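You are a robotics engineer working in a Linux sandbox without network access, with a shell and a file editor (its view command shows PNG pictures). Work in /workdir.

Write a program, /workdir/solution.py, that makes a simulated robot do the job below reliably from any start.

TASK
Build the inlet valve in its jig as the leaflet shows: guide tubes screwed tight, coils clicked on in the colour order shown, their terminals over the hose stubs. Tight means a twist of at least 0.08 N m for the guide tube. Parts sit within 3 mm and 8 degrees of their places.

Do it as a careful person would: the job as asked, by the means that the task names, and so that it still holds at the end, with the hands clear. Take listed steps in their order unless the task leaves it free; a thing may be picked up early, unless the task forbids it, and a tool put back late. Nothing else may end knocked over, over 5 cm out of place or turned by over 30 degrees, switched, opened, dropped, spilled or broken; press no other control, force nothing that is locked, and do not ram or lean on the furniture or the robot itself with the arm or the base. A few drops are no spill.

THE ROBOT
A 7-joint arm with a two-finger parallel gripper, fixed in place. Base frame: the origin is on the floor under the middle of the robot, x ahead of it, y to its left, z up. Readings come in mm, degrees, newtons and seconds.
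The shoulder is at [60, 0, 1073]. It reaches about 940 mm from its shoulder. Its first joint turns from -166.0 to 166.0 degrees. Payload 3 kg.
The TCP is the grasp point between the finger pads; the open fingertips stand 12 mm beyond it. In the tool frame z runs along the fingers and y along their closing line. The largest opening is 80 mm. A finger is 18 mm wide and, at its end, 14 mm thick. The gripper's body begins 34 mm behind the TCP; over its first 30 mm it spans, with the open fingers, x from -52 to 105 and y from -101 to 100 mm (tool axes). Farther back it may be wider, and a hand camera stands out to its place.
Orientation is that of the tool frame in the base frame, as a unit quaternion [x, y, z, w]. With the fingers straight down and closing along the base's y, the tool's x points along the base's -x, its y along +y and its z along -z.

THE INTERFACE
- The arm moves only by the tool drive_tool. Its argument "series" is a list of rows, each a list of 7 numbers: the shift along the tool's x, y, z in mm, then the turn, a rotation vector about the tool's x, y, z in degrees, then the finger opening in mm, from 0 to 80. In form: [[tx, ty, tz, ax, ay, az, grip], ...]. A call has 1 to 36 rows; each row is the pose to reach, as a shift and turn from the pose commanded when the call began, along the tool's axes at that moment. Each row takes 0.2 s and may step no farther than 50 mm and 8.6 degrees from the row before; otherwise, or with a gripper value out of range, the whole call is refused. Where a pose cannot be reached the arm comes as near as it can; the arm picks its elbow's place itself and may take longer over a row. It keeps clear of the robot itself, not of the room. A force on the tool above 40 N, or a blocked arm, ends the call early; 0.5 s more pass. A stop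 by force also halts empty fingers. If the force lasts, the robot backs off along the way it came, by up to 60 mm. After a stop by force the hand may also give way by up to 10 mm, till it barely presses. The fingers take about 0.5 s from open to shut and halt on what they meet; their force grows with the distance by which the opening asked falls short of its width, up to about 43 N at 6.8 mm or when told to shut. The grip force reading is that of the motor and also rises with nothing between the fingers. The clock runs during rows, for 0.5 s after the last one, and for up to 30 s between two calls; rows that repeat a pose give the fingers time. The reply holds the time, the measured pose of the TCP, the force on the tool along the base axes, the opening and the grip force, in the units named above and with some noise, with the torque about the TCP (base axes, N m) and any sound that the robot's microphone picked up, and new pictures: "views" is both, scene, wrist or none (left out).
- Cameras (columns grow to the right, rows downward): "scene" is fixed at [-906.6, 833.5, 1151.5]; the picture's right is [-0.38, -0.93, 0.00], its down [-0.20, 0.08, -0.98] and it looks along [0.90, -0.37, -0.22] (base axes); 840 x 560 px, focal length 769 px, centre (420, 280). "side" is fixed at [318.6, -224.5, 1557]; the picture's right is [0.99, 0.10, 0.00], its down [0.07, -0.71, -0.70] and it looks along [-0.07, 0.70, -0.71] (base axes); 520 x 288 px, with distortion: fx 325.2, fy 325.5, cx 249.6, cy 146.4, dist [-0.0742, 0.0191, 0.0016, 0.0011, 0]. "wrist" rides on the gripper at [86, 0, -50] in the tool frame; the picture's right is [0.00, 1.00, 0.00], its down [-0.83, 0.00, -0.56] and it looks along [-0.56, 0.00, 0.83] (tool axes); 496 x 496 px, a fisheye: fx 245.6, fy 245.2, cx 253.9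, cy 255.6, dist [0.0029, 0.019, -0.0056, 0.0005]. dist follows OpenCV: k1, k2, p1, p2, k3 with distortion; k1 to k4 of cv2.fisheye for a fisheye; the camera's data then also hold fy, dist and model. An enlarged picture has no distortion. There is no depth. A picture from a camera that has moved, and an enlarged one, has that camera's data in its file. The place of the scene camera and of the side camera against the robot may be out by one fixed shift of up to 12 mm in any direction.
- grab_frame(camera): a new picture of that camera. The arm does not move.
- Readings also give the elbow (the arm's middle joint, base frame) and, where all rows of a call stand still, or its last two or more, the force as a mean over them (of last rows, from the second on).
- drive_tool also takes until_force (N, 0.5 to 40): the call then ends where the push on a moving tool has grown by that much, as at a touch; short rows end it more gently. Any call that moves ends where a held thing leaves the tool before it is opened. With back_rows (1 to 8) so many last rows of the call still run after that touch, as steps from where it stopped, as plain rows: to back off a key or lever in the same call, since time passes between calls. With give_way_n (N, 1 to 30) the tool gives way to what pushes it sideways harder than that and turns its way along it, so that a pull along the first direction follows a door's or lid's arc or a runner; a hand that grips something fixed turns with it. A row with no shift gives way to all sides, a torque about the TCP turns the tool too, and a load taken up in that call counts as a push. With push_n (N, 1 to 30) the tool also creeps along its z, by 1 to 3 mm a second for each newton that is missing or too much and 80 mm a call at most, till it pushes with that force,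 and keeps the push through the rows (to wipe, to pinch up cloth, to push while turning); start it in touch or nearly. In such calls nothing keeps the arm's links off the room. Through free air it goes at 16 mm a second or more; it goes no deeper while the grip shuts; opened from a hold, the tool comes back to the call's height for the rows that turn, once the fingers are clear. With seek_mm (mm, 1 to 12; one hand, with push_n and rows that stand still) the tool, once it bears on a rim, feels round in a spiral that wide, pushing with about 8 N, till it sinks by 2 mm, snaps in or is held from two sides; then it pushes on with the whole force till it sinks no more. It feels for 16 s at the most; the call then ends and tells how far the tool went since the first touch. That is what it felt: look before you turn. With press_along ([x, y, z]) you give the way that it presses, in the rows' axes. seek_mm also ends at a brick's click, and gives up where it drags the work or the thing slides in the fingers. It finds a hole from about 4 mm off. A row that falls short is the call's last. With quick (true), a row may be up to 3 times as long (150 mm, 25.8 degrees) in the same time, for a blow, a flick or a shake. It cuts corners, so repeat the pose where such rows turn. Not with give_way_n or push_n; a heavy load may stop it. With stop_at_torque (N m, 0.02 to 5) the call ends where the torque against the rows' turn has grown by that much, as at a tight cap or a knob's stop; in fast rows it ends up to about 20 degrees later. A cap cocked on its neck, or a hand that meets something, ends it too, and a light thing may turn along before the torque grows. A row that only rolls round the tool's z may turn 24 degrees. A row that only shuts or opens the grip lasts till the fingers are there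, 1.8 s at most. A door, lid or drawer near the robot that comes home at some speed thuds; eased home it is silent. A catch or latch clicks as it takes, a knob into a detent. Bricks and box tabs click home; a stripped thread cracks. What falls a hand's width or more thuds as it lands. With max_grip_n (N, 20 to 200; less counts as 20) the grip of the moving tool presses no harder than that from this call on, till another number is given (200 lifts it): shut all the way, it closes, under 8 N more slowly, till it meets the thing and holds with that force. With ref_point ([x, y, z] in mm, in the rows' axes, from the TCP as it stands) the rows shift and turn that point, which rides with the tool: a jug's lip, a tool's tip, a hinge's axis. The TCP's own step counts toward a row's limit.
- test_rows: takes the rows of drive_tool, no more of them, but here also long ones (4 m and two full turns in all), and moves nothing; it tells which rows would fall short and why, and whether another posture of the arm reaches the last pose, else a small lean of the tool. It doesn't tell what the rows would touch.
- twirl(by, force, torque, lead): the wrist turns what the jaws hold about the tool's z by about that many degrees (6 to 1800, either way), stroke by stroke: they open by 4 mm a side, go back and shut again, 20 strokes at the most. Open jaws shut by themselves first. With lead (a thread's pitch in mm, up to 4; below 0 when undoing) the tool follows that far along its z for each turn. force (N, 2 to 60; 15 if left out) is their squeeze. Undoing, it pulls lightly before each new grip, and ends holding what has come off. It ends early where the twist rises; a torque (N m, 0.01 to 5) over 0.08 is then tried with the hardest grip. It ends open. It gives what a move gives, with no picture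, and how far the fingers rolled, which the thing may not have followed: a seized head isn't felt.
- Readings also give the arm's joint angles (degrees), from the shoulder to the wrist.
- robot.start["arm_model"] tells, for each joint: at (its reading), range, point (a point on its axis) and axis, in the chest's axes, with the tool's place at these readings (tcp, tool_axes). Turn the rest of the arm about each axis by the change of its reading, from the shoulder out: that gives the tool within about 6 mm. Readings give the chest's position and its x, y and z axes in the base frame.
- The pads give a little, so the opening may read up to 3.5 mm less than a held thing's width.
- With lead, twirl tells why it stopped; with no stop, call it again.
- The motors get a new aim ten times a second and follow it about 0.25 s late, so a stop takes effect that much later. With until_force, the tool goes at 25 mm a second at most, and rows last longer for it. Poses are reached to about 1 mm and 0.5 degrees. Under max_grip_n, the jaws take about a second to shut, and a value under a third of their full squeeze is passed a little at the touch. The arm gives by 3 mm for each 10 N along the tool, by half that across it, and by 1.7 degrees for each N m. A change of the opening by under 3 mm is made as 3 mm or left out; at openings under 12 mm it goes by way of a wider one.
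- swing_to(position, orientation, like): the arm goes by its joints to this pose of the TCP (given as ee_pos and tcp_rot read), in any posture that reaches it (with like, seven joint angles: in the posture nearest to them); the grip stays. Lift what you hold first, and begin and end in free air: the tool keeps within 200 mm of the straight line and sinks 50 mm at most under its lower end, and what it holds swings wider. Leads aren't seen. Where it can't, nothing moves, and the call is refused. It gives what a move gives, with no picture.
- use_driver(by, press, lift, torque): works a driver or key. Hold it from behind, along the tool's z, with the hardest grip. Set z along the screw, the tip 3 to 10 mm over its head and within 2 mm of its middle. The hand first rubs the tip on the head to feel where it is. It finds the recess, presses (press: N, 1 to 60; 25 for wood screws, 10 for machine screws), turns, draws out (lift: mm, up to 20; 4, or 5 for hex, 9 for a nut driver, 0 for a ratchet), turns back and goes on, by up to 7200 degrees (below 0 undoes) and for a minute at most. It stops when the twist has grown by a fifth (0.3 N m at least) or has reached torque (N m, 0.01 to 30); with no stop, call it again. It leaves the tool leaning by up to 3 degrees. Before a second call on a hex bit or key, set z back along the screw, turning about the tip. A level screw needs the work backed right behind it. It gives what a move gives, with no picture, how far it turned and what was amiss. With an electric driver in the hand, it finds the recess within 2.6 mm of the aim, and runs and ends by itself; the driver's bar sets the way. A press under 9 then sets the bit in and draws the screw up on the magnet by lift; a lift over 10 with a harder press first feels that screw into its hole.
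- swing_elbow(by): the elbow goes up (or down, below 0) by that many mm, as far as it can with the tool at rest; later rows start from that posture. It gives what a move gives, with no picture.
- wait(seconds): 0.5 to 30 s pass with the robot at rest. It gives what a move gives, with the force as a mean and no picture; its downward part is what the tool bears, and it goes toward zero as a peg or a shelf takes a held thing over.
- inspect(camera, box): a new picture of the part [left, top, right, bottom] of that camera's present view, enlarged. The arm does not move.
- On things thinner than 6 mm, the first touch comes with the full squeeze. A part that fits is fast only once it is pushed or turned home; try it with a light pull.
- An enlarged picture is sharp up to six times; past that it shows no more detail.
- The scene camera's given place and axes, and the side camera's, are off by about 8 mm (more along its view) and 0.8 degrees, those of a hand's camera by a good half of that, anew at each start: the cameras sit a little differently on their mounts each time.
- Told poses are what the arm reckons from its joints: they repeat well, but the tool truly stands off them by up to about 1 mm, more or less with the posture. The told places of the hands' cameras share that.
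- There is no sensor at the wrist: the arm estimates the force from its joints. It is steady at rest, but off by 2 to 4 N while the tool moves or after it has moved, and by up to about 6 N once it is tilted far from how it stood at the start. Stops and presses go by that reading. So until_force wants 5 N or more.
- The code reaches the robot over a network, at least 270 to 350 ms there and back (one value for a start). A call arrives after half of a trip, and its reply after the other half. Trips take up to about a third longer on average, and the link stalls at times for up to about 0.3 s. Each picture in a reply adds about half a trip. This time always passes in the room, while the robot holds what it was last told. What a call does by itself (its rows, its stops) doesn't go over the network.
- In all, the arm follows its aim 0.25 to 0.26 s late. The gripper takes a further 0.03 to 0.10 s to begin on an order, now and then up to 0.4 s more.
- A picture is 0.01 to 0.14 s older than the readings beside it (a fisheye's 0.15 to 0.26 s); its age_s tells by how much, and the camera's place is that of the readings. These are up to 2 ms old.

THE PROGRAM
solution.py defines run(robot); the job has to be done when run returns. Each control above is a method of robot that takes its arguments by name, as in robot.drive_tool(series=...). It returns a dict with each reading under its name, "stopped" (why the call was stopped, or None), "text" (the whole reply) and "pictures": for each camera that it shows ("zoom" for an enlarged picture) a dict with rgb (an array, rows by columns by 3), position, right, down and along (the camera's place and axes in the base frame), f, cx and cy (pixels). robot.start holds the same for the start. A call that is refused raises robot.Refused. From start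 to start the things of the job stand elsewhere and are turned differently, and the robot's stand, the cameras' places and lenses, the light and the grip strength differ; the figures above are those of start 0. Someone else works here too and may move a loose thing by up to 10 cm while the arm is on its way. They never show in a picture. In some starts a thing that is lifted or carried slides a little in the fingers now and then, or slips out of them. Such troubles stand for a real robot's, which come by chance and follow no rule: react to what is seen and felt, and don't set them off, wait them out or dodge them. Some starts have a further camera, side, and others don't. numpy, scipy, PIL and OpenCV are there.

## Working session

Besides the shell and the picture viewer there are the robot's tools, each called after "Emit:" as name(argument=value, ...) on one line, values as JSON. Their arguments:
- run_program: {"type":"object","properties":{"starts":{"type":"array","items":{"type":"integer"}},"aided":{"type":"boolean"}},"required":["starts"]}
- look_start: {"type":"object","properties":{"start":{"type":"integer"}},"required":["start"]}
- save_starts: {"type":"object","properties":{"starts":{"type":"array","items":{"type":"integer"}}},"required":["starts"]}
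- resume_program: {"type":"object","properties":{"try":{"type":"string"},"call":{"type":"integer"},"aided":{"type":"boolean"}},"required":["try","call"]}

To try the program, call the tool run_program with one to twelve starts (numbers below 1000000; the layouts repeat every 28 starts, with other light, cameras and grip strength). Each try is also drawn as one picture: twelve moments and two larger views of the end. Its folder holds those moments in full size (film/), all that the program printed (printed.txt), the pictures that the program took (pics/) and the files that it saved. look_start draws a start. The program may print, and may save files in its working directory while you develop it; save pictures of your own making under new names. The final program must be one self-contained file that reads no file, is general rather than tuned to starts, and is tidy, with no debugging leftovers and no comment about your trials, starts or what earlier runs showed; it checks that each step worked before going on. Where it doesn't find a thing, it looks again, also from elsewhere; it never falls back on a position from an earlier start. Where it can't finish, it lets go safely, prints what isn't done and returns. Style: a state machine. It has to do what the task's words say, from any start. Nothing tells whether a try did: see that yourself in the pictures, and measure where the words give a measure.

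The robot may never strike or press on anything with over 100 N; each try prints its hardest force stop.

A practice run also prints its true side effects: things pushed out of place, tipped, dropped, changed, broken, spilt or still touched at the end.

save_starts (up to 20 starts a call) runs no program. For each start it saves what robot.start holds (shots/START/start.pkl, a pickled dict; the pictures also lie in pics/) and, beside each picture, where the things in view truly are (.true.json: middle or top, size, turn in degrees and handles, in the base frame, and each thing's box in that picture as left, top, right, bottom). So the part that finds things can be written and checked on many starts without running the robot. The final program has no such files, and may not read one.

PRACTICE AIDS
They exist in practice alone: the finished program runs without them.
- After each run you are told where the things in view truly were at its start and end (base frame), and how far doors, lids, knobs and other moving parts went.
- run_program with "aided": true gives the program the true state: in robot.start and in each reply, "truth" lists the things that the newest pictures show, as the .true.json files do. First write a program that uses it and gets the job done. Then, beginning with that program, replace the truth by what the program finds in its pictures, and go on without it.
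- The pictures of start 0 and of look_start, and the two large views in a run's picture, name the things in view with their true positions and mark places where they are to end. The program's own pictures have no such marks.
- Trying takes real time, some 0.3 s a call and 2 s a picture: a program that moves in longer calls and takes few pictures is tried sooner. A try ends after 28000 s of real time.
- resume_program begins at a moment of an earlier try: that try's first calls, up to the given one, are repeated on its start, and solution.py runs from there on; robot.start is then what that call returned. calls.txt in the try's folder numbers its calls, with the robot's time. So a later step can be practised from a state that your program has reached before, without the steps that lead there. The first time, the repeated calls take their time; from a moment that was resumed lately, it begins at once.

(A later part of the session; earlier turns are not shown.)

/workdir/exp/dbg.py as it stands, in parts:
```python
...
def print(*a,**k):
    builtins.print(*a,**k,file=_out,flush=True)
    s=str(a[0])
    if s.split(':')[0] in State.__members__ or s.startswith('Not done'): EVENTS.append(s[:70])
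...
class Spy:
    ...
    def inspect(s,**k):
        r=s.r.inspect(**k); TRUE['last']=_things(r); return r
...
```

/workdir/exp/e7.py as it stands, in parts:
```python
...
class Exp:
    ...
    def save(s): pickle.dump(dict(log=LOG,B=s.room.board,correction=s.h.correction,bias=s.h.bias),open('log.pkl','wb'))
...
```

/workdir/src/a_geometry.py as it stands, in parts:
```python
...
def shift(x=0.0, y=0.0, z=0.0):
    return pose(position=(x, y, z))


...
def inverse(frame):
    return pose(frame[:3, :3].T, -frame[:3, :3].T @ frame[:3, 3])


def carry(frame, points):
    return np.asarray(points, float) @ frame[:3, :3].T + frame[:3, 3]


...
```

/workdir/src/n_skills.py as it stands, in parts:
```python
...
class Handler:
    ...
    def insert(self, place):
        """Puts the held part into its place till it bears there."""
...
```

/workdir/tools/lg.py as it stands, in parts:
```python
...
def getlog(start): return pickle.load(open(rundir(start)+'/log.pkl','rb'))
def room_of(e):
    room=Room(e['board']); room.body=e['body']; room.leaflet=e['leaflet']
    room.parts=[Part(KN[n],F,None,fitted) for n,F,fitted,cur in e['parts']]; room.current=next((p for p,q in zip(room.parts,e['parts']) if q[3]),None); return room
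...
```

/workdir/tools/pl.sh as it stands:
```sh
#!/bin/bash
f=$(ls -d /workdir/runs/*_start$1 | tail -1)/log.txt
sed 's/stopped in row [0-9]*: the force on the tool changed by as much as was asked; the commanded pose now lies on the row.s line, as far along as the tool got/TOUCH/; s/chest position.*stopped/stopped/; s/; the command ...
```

```bash
cd /workdir && W=260 tools/pl.sh 86 | head -110
```

```text
[0] FIND_BOARD  (real 0)
[8] CALIBRATE  (real 5)
   centred by [ 0.07 -0.33 -0.  ]
[65] READ_LEAFLET  (real 28)
[72] SURVEY  (real 31)
  sweep 10 [-344.  -92.    0.] [('coil', 'red', 1), ('guide tube', None, 1), ('diaphragm', None, 1), ('plunger', None, 1)]
   locate red coil [22.6 68.8 14.7] -> True [23.  68.8 15.5] tilt 0 sup [0.62, 0.57] #38
   locate  guide tube [245.4 -27.5  12.2] -> True [245.  -27.6  12.6] tilt 103 sup [0.56] #40
   locate  diaphragm [ -39.5 -117.3    9.2] -> True [ -40.7 -116.9    9.5] tilt 0 sup [0.71] #42
   locate  plunger [ -84.8 -108.2   13.1] -> True [ -85.6 -109.2   14.3] tilt 4 sup [0.68] #44
[230] GRASP diaphragm [ -40.7 -116.9    9.5] tilt 0 lean 0 w 15 (real 110)
   refit 2 [-0.47 -0.39  0.55] 0.0 [0.77 0.74] #46
   body [ 0.26 -0.05 -0.02] -0.04 0.56 2 #48
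   in hand 0.1 -0.5 sup 0.84 open 13.8 #49
      [270] stop: TOUCH | heard None F [ 0.1 -0.4  0. ] at [-24.6   0.5  48.1] open 13.8 {}
   inserted [-0.29  0.33  0.27] F [0.1, -0.4, 0.0]
  >> in [-24.87   0.5   48.14] -149.9 [0.1, -0.4, 0.0] [0.0, -0.03, -0.01] 13.8 TOUCH
      [274] stop: TOUCH | heard None F [-0.7 -2.   3.2] at [-24.6   0.7  48. ] open 13.8 {}
   pressed 33 [-25.29   0.53  23.17] []
  >> pressed [-24.88   0.7   48.04] -149.9 [-0.7, -2.0, 3.2] [-0.06, -0.03, -0.06] 13.8 TOUCH
[]
   body [-0.19  0.12 -0.01] -0.03 0.6 2 #51
   misfit [0.5 1.1] [0.31 0.12 0.36] [-0.5 -1.   1.6] 2 sup 0.57
Done: diaphragm on seat 1
[287] GRASP plunger [ -85.6 -109.2   14.3] tilt 4 lean 4 w 10 (real 141)
   refit 2 [0.51 0.49 0.09] 1.7 [0.58 0.66] #53
   body [-0.1  -0.08  0.09] 0.01 0.59 2 #55
   in hand 0.1 -3.7 sup 0.89 open 9.1 #56
   inserted [-0.35  0.29  0.18] F [-0.6, -1.4, 4.8]
   body [ 0.09  0.33 -0.09] 0.01 0.6 2 #58
   misfit [0.8 0.9] [0.47 0.68 0.05] [-0.8  0.3  1. ] 2 sup 0.7
Done: plunger on seat 1
[342] RESTAGE guide tube [245.  -27.6  12.6] tilt 103 lean 31 w 15 to tilt 0 (real 170)
   refit 2 [ 0.11 -2.14  0.28] 1.4 [0.58 0.56] #60
      [369] stop: TOUCH | heard None F [-0.3 -0.5  0.8] at [252.8 -44.8  22.5] open 29.1 {}
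RESTAGE: the fingers met something on the way to the guide tube
[369] RECOVER  (real 181)
   locate  guide tube [246.5 -27.7  12.9] -> True [246.5 -26.9  12.6] tilt 102 sup [0.54] #62
[383] RESTAGE guide tube [246.5 -26.9  12.6] tilt 102 lean 24 w 15 to tilt 0 (real 188)
   refit 2 [-0.63 -0.08  0.31] 0.0 [0.57 0.67] #64
   swing refused
   swing refused
   swing refused
   in hand -0.8 1.8 sup 0.8 open 13.9 #65
      [426] stop: TOUCH | heard None F [ 1.1 -1.4 -0.2] at [330.1 -82.1  47.2] open 13.9 {}
   locate  guide tube [320.1 -80.   27.1] -> True [319.5 -79.4  27.1] tilt 0 sup [0.62] #67
[441] GRASP guide tube [319.5 -79.4  27.1] tilt 0 lean 0 w 15 (real 216)
   refit 2 [-0.2  -0.11  0.19] 0.0 [0.7  0.72] #69
   body [-0.1   0.17 -0.17] 0.02 0.62 2 #71
   in hand -0.1 0.4 sup 0.35 open 14.2 #72
      [483] stop: TOUCH | heard None F [ 0.  -1.9 -0.4] at [-24.9   0.9  74.6] open 14.2 {}
   inserted [-0.1   0.48  5.27] F [0.0, -1.9, -0.4]
[483] TIGHTEN  (real 244)
   TWIRL {'by': 720, 'force': 15, 'torque': 0.13, 'lead': 1.5}  [2.0, -0.6, 0.2] | mean force: [2.0, -0.65, 0.21] | torque: [-0.17, 0.14, -0.22] | opening: 23.7 | grip_force: 0.1 | joint angles: [50.7, 21.4, -17.2, 133.3, 12.7, 26.8, 54.0] | elbow: [198.1, 131
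      [557] stop: the twist at the wrist rose to the torque asked for | heard None F [ 0.7  0.1 -0.1] at [-24.5  -0.3  70.4] open 24.6 {'fingers rolled': 341.0, 'strokes': 4}
   TWIRL {'by': 720, 'force': 15, 'torque': 0.13, 'lead': 1.5} -0.06, 0.07, -0.2] | opening: 24.6 | grip_force: 0.0 | joint angles: [40.1, 20.6, -7.5, 133.6, 5.5, 25.7, -3.0] | elbow: [210.9, 112.9, 1340.0] | stopped: the twist at the wrist rose to the torque 
     truth diaphragm [-24.5  -1.3  31.6] 95.0
     truth plunger [-24.5  -1.3  47.6] -5.0
     truth guide tube [-25.5  -1.3  53.6] -58.0
     truth inlet valve body [ -0.4 -10.2  23.6] -90.0
     truth inlet valve board [-0.5 -1.2 -3.4] -90.0
   refit 2 [-0.56 -0.44  0.01] 0.0 [0.71 0.74] #74
  >> grasped [-24.86  -0.57  68.65] -59.9 [0.5, -0.8, -1.0] [0.01, -0.16, -0.03] 14.2 None
free True
  >> pull [-24.76  -0.56 118.85] -59.9 [0.6, -0.3, -4.0] [0.0, -0.02, -0.23] 14.2 None
     truth diaphragm [-24.5  -1.3  82.6] 95.0
     truth plunger [-24.5  -1.3  97.6] -5.0
     truth guide tube [-25.5  -1.3 103.6] -58.0
     truth inlet valve body [ -0.4 -10.2  73.6] -90.0
     truth inlet valve board [-0.5 -1.2 -3.4] -90.0
      [591] stop: it has come off its thread and is still held | heard None F [ 1.8  0.3 -3.5] at [-25.4  -0.7 125.6] open 14.2 {'fingers rolled': -230.0, 'strokes': 2}
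   TWIRL {'by': -1440, 'force': 40, 'lead': -1.5}  [-0.16, 0.04, -0.3] | opening: 14.2 | grip_force: 36.1 | joint angles: [-18.9, 20.4, 49.7, 132.8, -26.8, 36.6, -208.9] | elbow: [232.1, 8.0, 1350.9] | stopped: it has come off its thread and is still held [-0.
     truth diaphragm [-29.5  -4.4  53.6] -34.0
     truth plunger [-31.5  -6.4  68.6] -131.0
     truth guide tube [-31.5  -6.4  74.6] 172.0
     truth inlet valve body [-51.4 -15.5  40.6] 140.0
     truth inlet valve board [-0.5 -1.2 -3.4] -90.0
   locate  guide tube [-24.7  -0.1 104.1] -> False  tilt 0 sup [0.23, 0.16] #77
[613] SURVEY  (real 340)
  sweep 1 [-24.73  -0.11   0.  ] [('guide tube', None, 1)]
   locate  guide tube [-89.1 -73.9  27. ] -> False  tilt 1 sup [0.28, 0.31] #83
   locate  guide tube [-98.6 -65.8  13. ] -> True [-93.2 -71.2  18.7] tilt 159 sup [0.25, 0.35] #86
[660] RESTAGE guide tube [-93.2 -71.2  18.7] tilt 159 lean 16 w 15 to tilt 102 (real 365)
   refit 2 [ 1.3  -0.72 -0.13] 2.9 [0.31 0.25] #88
RESTAGE: the guide tube isn't where it was
[679] RECOVER  (real 376)
   locate  guide tube [-93.2 -71.2  18.7] -> False  tilt 159 sup [0.22, 0.21] #91
[696] SURVEY  (real 386)
  sweep 1 [-93.22 -71.17   0.  ] [('guide tube', None, 1)]
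   locate  guide tube [-78.3 -63.8  12.4] -> False  tilt 103 sup [0.21, 0.21] #97
   locate  guide tube [-101.7  -63.8   13.5] -> False  tilt 105 sup [0.3, 0.3] #100
   locate  guide tube [   8.9 -161.7    7.7] -> False  tilt 126 sup [0.25, 0.23] #103
   locate  guide tube [ -19.5 -148.8    7. ] -> False  tilt 125 sup [0.25, 0.21] #106
  sweep 10 [-344.  -92.    0.] [('guide tube', None, 1)]
   locate  guide tube [ 143.1 -106.2   12.9] -> True [ 143.1 -106.5   12.6] tilt 103 sup [0.5] #128
[881] RESTAGE guide tube [ 143.1 -106.5   12.6] tilt 103 lean 25 w 15 to tilt 0 (real 481)
   refit 2 [0.52 0.55 0.08] 0.6 [0.5  0.62] #130
   swing refused
   swing refused
   in hand -0.3 0.6 sup 0.69 open 13.9 #131
      [921] stop: TOUCH | heard None F [-0.3 -0.7  5.5] at [  -6.1 -115.4   44.3] open 13.9 {}
   locate  guide tube [  -0.  -107.6   27.1] -> True [   0.4 -107.5   27.1] tilt 0 sup [0.58] #133
[935] GRASP guide tube [   0.4 -107.5   27.1] tilt 0 lean 0 w 15 (real 509)
   refit 2 [-0.12 -0.19  0.06] 0.0 [0.7  0.64] #135
INSERT: the valve body isn't where it was
[970] RECOVER  (real 535)
   in hand 0.2 0.6 sup 0.36 open 14.2 #138
      [983] stop: TOUCH | heard None F [-0.1 -0.4  1.5] at [-120.4 -107.5   43.3] open 14.2 {}
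   locate  guide tube [-120.6 -107.7   27.1] -> False  tilt 0 sup [0.22, 0.23] #141
[1000] SURVEY  (real 557)
```

View /workdir/runs/022_start86/film.png

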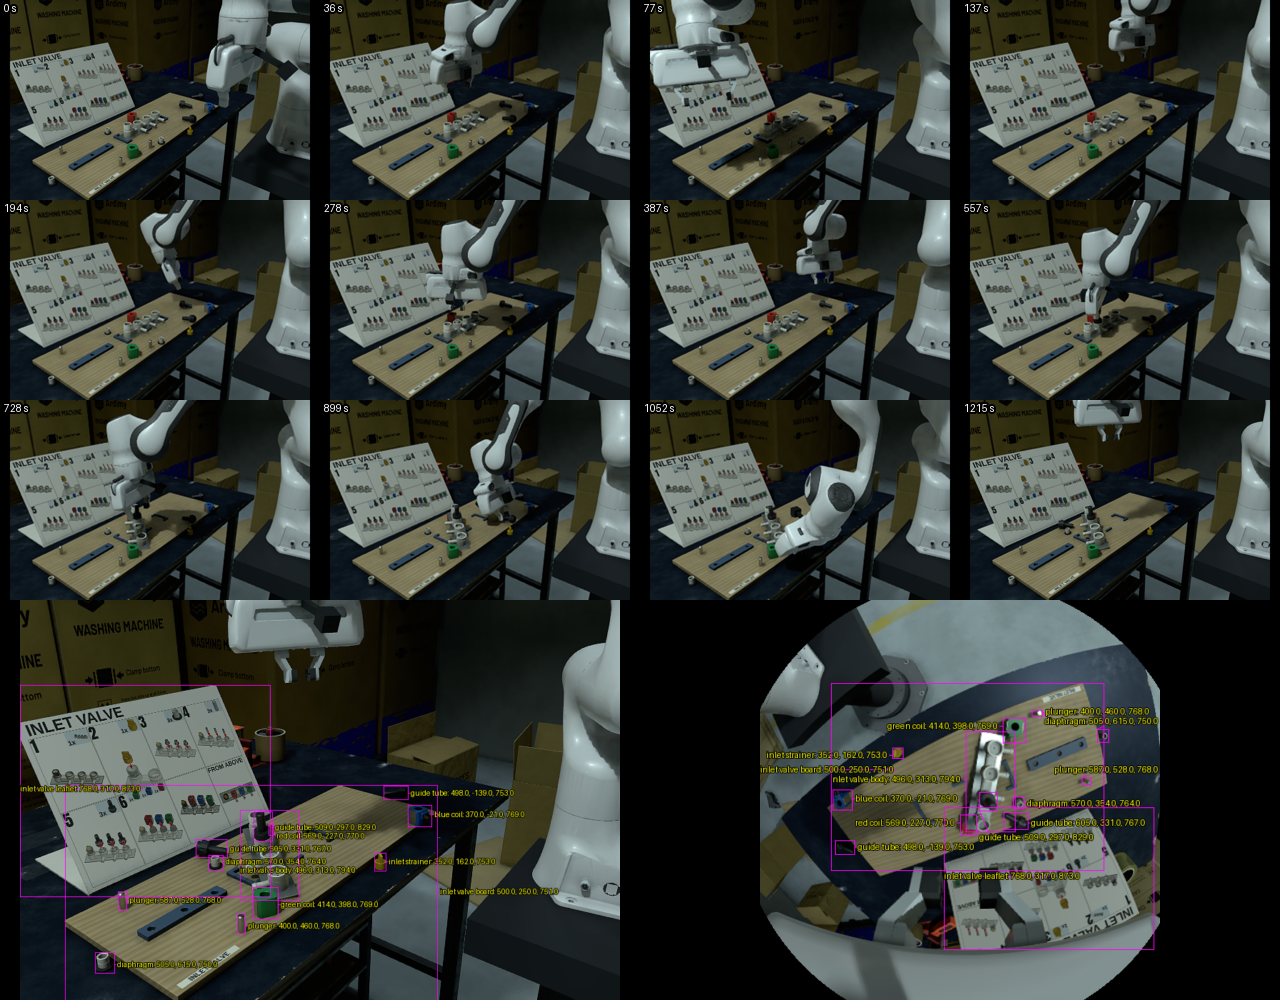

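```bash
cd /workdir && export OMP_NUM_THREADS=1 OPENBLAS_NUM_THREADS=1 && cat > tmp/s5.py <<'EOF'
import sys; sys.path.insert(0,'tools')
from lg import *
L=getlog(86)
for n in (39,40,59,60,61,62,63,64):
    e=L[n-1]; B=inverse(e['board'])
    print(n,e['t'],[(carry(B,t['centre']).round(1),t['yaw']) for t in e['truth'] if 'tube' in t['name'] and np.linalg.norm(carry(B,t['centre'])-[245,-27,12])<30])
e=L[59]; B=inverse(e['board']); T=e['T']@shift(z=45); print((B@T))
p=room_of(e).current; print(B@p.frame); print(inverse(p.frame)@T)
EOF
python3 tmp/s5.py; python3 tools/lg.py 86 59 60 61 62 64 72 138 139 140 141; grep -n " 36[0-9]\.\| 35[5-9]\." runs/022_start86/calls.txt
```

```text
39 195.2 [(array([244.6, -28.9,  12.4]), -158.0)]
40 201.1 [(array([244.6, -28.9,  12.4]), -158.0)]
59 358.6 [(array([245.6, -27.9,  12.4]), -128.0)]
60 363.5 [(array([245.6, -27.9,  12.4]), -128.0)]
61 377.1 [(array([245.6, -27.9,  12.4]), -128.0)]
62 383.2 [(array([245.6, -27.9,  12.4]), -128.0)]
63 394.8 [(array([245.6, -27.9,  12.4]), -128.0)]
64 399.8 [(array([245.6, -27.9,  12.4]), -128.0)]
[[  0.31  -0.93  -0.19 250.73]
 [ -0.8   -0.37   0.47 -41.99]
 [ -0.51   0.    -0.86  18.93]
 [  0.     0.     0.     1.  ]]
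[[ -0.08   0.93   0.36 235.16]
 [  0.2    0.37  -0.91  -2.78]
 [ -0.98   0.    -0.22  18.55]
 [  0.     0.     0.     1.  ]]
[[ 0.31 -0.    0.95 -9.5 ]
 [-0.   -1.   -0.    0.03]
 [ 0.95 -0.   -0.31 41.11]
 [ 0.    0.    0.    1.  ]]
202:202 357.3 s drive_tool
203:203 358.6 s wait
204:204 358.9 s inspect
205:205 362.2 s drive_tool
206:206 363.5 s wait
207:207 363.8 s inspect
208:208 365.1 s drive_tool
209:209 367.1 s drive_tool
210:210 368.7 s drive_tool
```

View /workdir/tmp/a.png

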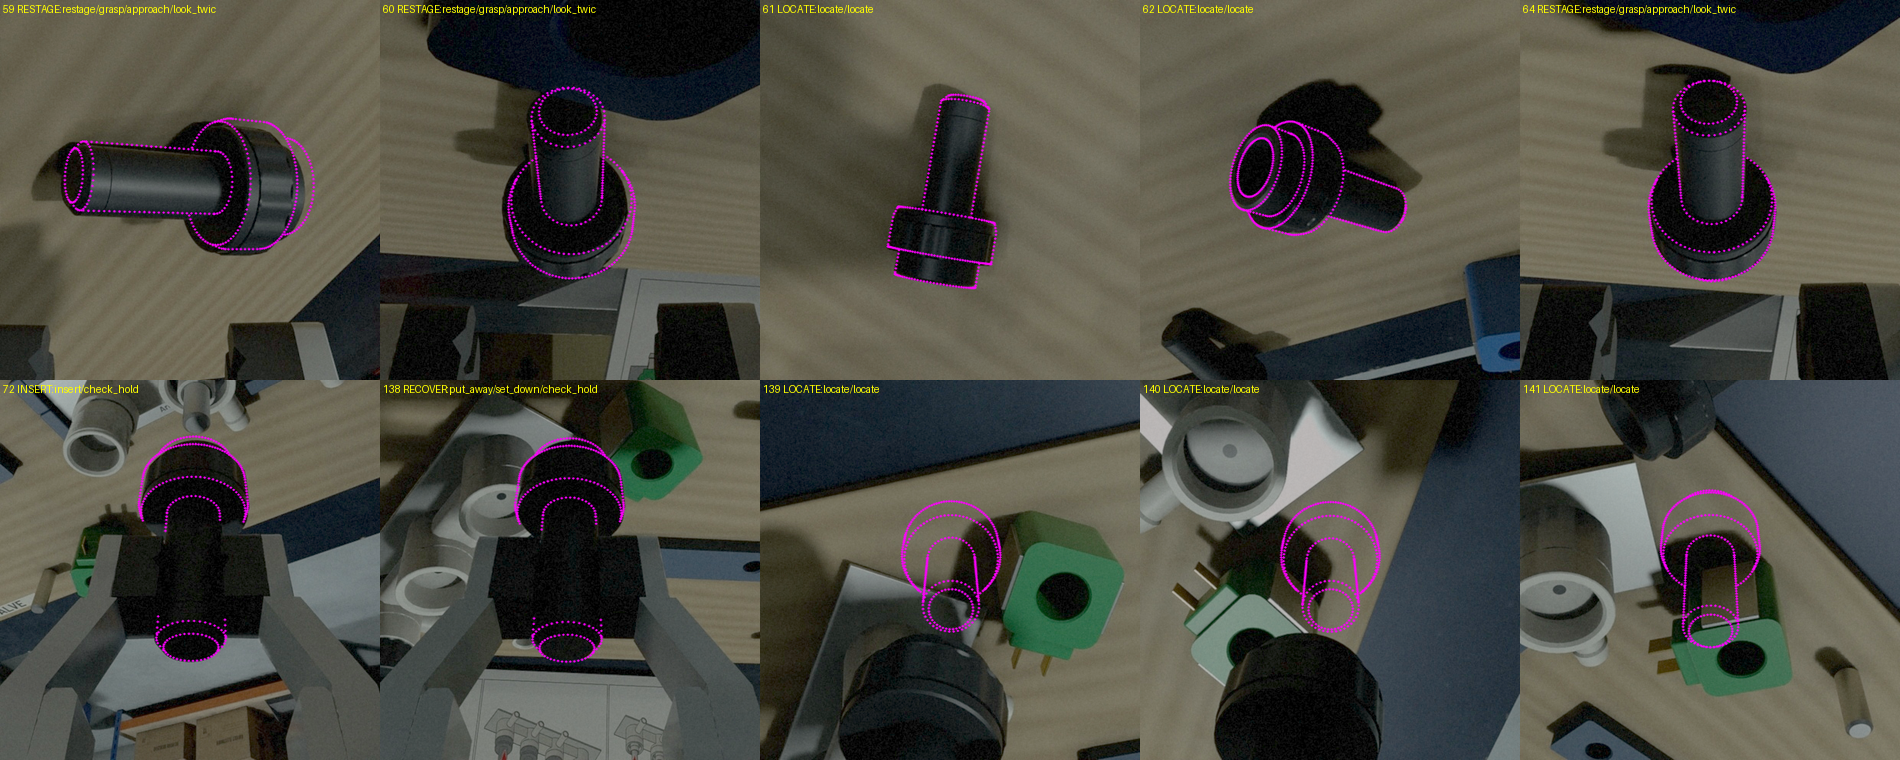

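```bash
cd /workdir && export OMP_NUM_THREADS=1 OPENBLAS_NUM_THREADS=1 && cat > tmp/s5.py <<'EOF'
import sys; sys.path.insert(0,'tools')
from lg import *
L=getlog(86)
for n in (138,139,140,141,142):
    e=L[n-1]; B=inverse(e['board'])
    print(n,e['t'],e['opening'],(B@e['T'])[:3,3],[(t['name'],carry(B,t['centre']).round(1),carry(inverse(e['T']),t['centre']).round(1)) for t in e['truth'] if 'tube' in t['name'] or 'green' in t['name']])
EOF
python3 tmp/s5.py; grep -n " 9[78][0-9]\." runs/022_start86/calls.txt
```

```text
138 977.0 14.2 [-119.57 -108.05   92.42] [('guide tube', array([-45.5,   8.1,  74.4]), array([-109.3,  -83.9,   17.8])), ('guide tube', array([388.5,  -1.4,  -1.6]), array([ -62.1, -515.7,   92.3])), ('guide tube', array([-120.1, -108.2,   76.4]), array([ 0.1,  0.5, 16. ])), ('green coil', array([-148.2,  -87.3,   14.4]), array([-23.2,  26.4,  78.2]))]
139 989.5 28.3 [-117.23 -102.31  130.99] [('guide tube', array([-45.5,   8.1,  74.4]), array([-132. ,  -47. ,   30.1])), ('guide tube', array([388.5,  -1.4,  -1.6]), array([-227.3, -473.2,   89.1])), ('guide tube', array([-114.1, -107.1,  116.4]), array([ 1. , -4. , 15.2])), ('green coil', array([-148.2,  -87.3,   14.4]), array([-32.2,  33.8, 112.3]))]
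140 994.4 28.3 [-127.28 -107.4   131.17] [('guide tube', array([-45.5,   8.1,  74.4]), array([ 98.7, -84.7,  79.5])), ('guide tube', array([388.5,  -1.4,  -1.6]), array([482.8,  58.1, 241.7])), ('guide tube', array([-126.1, -102.2,  116.4]), array([-0.5, -4.6, 15. ])), ('green coil', array([-148.2,  -87.3,   14.4]), array([-38.3, -25.9, 111.1]))]
141 999.5 28.3 [-104.53 -118.65  129.84] [('guide tube', array([-45.5,   8.1,  74.4]), array([ -38.4, -133.7,   57.2])), ('guide tube', array([388.5,  -1.4,  -1.6]), array([ 294.3, -415.3,  122.6])), ('guide tube', array([ -81. , -142. ,    6.4]), array([ 37.3,   2.1, 122.3])), ('green coil', array([-148.2,  -87.3,   14.4]), array([-49.5,   5.9, 117.2]))]
142 1005.7 80.0 [-102.88 -154.11  243.15] [('guide tube', array([-45.5,   8.1,  74.4]), array([-168.5, -104.8,  136.8])), ('guide tube', array([388.5,  -1.4,  -1.6]), array([ -43. , -513.8,  242.7])), ('guide tube', array([ -81. , -142. ,    6.4]), array([-54.2, -23.8, 230.6])), ('green coil', array([-148.2,  -87.3,   14.4]), array([-123.9,   22.8,  207.3]))]
514:514 970.0 s inspect
515:515 973.7 s drive_tool
516:516 975.7 s swing_to
517:517 977.0 s wait
518:518 977.2 s inspect
519:519 978.5 s drive_tool
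520:520 980.7 s drive_tool
521:521 983.0 s drive_tool
522:522 984.1 s drive_tool
523:523 986.7 s drive_tool
524:524 988.2 s swing_to
525:525 989.5 s wait
526:526 989.7 s inspect
```

```bash
cd /workdir && cat > solution.py <<'EOF'
import numpy as np
from PIL import Image
def run(robot):
    def shot(n):
        r=robot.inspect(camera='wrist',box=[150,150,360,360]); Image.fromarray(np.asarray(r['pictures']['zoom']['rgb'],np.uint8)).save(f'z{n}.png')
        t=r['truth']; t=t['things'] if isinstance(t,dict) else t
        print(n,[(x['centre'],x['yaw'],x.get('size')) for x in t if 'tube' in x['name'] and x['centre'][1]>340])
    shot(0)
    r=robot.drive_tool(series=[[0,0,0,0,0,0,28.8]]); print(r['opening'],r['ft_force'],r['ee_pos']); shot(1)
    r=robot.drive_tool(series=[[0,0,-9*k,0,0,0,28.8] for k in range(1,6)],until_force=15); print(r['opening'],r['ft_force'],r['ee_pos']); shot(2)
    r=robot.drive_tool(series=[[0,0,0,0,0,0,60]]); print(r['opening']); shot(3)
EOF
```

```text
(no output)
```

Emit:
resume_program(try="022_start86", call=521, aided=true)

```text
start 86: the program ran to its end; ended at 1002 s after 7 calls; force stops 0; side effects: valve body was pushed out of place; picture: runs/023_start86/film.png
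truly, at the start (base frame, mm): diaphragm middle [383.0, 291.0, 764.0], turned 121.0 degrees; plunger middle [587.0, 528.0, 768.0], turned -57.0 degrees; diaphragm middle [570.0, 354.0, 764.0], turned -148.0 degrees; plunger middle [400.0, 460.0, 768.0], turned 97.0 degrees; diaphragm middle [505.0, 615.0, 750.0], turned 86.0 degrees; plunger middle [392.0, 336.0, 768.0], turned 2.0 degrees; inlet strainer middle [352.0, 162.0, 753.0], turned -42.0 degrees; guide tube middle [471.0, 5.0, 767.0], turned -158.0 degrees; red coil middle [569.0, 227.0, 769.0], turned 21.0 degrees; guide tube middle [498.0, -139.0, 753.0], turned -167.0 degrees; blue coil middle [370.0, -21.0, 769.0], turned -103.0 degrees; guide tube middle [393.0, 105.0, 767.0], turned 5.0 degrees; green coil middle [414.0, 398.0, 769.0], turned 62.0 degrees
truly, at the end (base frame, mm): diaphragm middle [519.0, 295.0, 807.0], turned -20.0 degrees; plunger middle [587.0, 528.0, 768.0], turned -57.0 degrees; diaphragm middle [570.0, 354.0, 764.0], turned -148.0 degrees; plunger middle [400.0, 460.0, 768.0], turned 97.0 degrees; diaphragm middle [505.0, 615.0, 750.0], turned 86.0 degrees; plunger middle [518.0, 298.0, 822.0], turned -112.0 degrees; inlet strainer middle [352.0, 162.0, 753.0], turned -42.0 degrees; guide tube middle [518.0, 298.0, 829.0], turned -75.0 degrees; red coil middle [569.0, 227.0, 770.0], turned 21.0 degrees; guide tube middle [498.0, -139.0, 753.0], turned -167.0 degrees; blue coil middle [370.0, -21.0, 769.0], turned -104.0 degrees; guide tube middle [392.0, 371.0, 781.0], turned 159.0 degrees; green coil middle [414.0, 398.0, 769.0], turned 62.0 degrees; inlet valve body middle [503.0, 313.0, 794.0], turned 150.0 degrees; inlet valve board middle [500.0, 250.0, 751.0],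 turned -90.0 degrees; inlet valve leaflet middle [768.0, 317.0, 873.0], turned -92.0 degrees
truly, parts that move: orange gun brake knob turns from 0 (shut) to 180 (open) degrees: 0 at the start, 0 to 0 on the way, 0 at the end; orange gun hub turns from 0 (shut) to 360 (open) degrees: -0 at the start, -0 to -0 on the way, -0 at the end
0 [([392.0, 371.0, 783.0], 159.0, [31.0, 31.0, 54.0])]
28.5 [-0.8, 0.5, 0.2] [392.7, 370.7, 797.3]
1 [([392.0, 371.0, 781.0], 159.0, [31.0, 31.0, 54.0])]
28.5 [0.0, 0.7, -0.8] [392.6, 370.1, 842.3]
2 [([392.0, 371.0, 781.0], 159.0, [31.0, 31.0, 54.0])]
60.5
3 [([392.0, 371.0, 781.0], 159.0, [31.0, 31.0, 54.0])]
```

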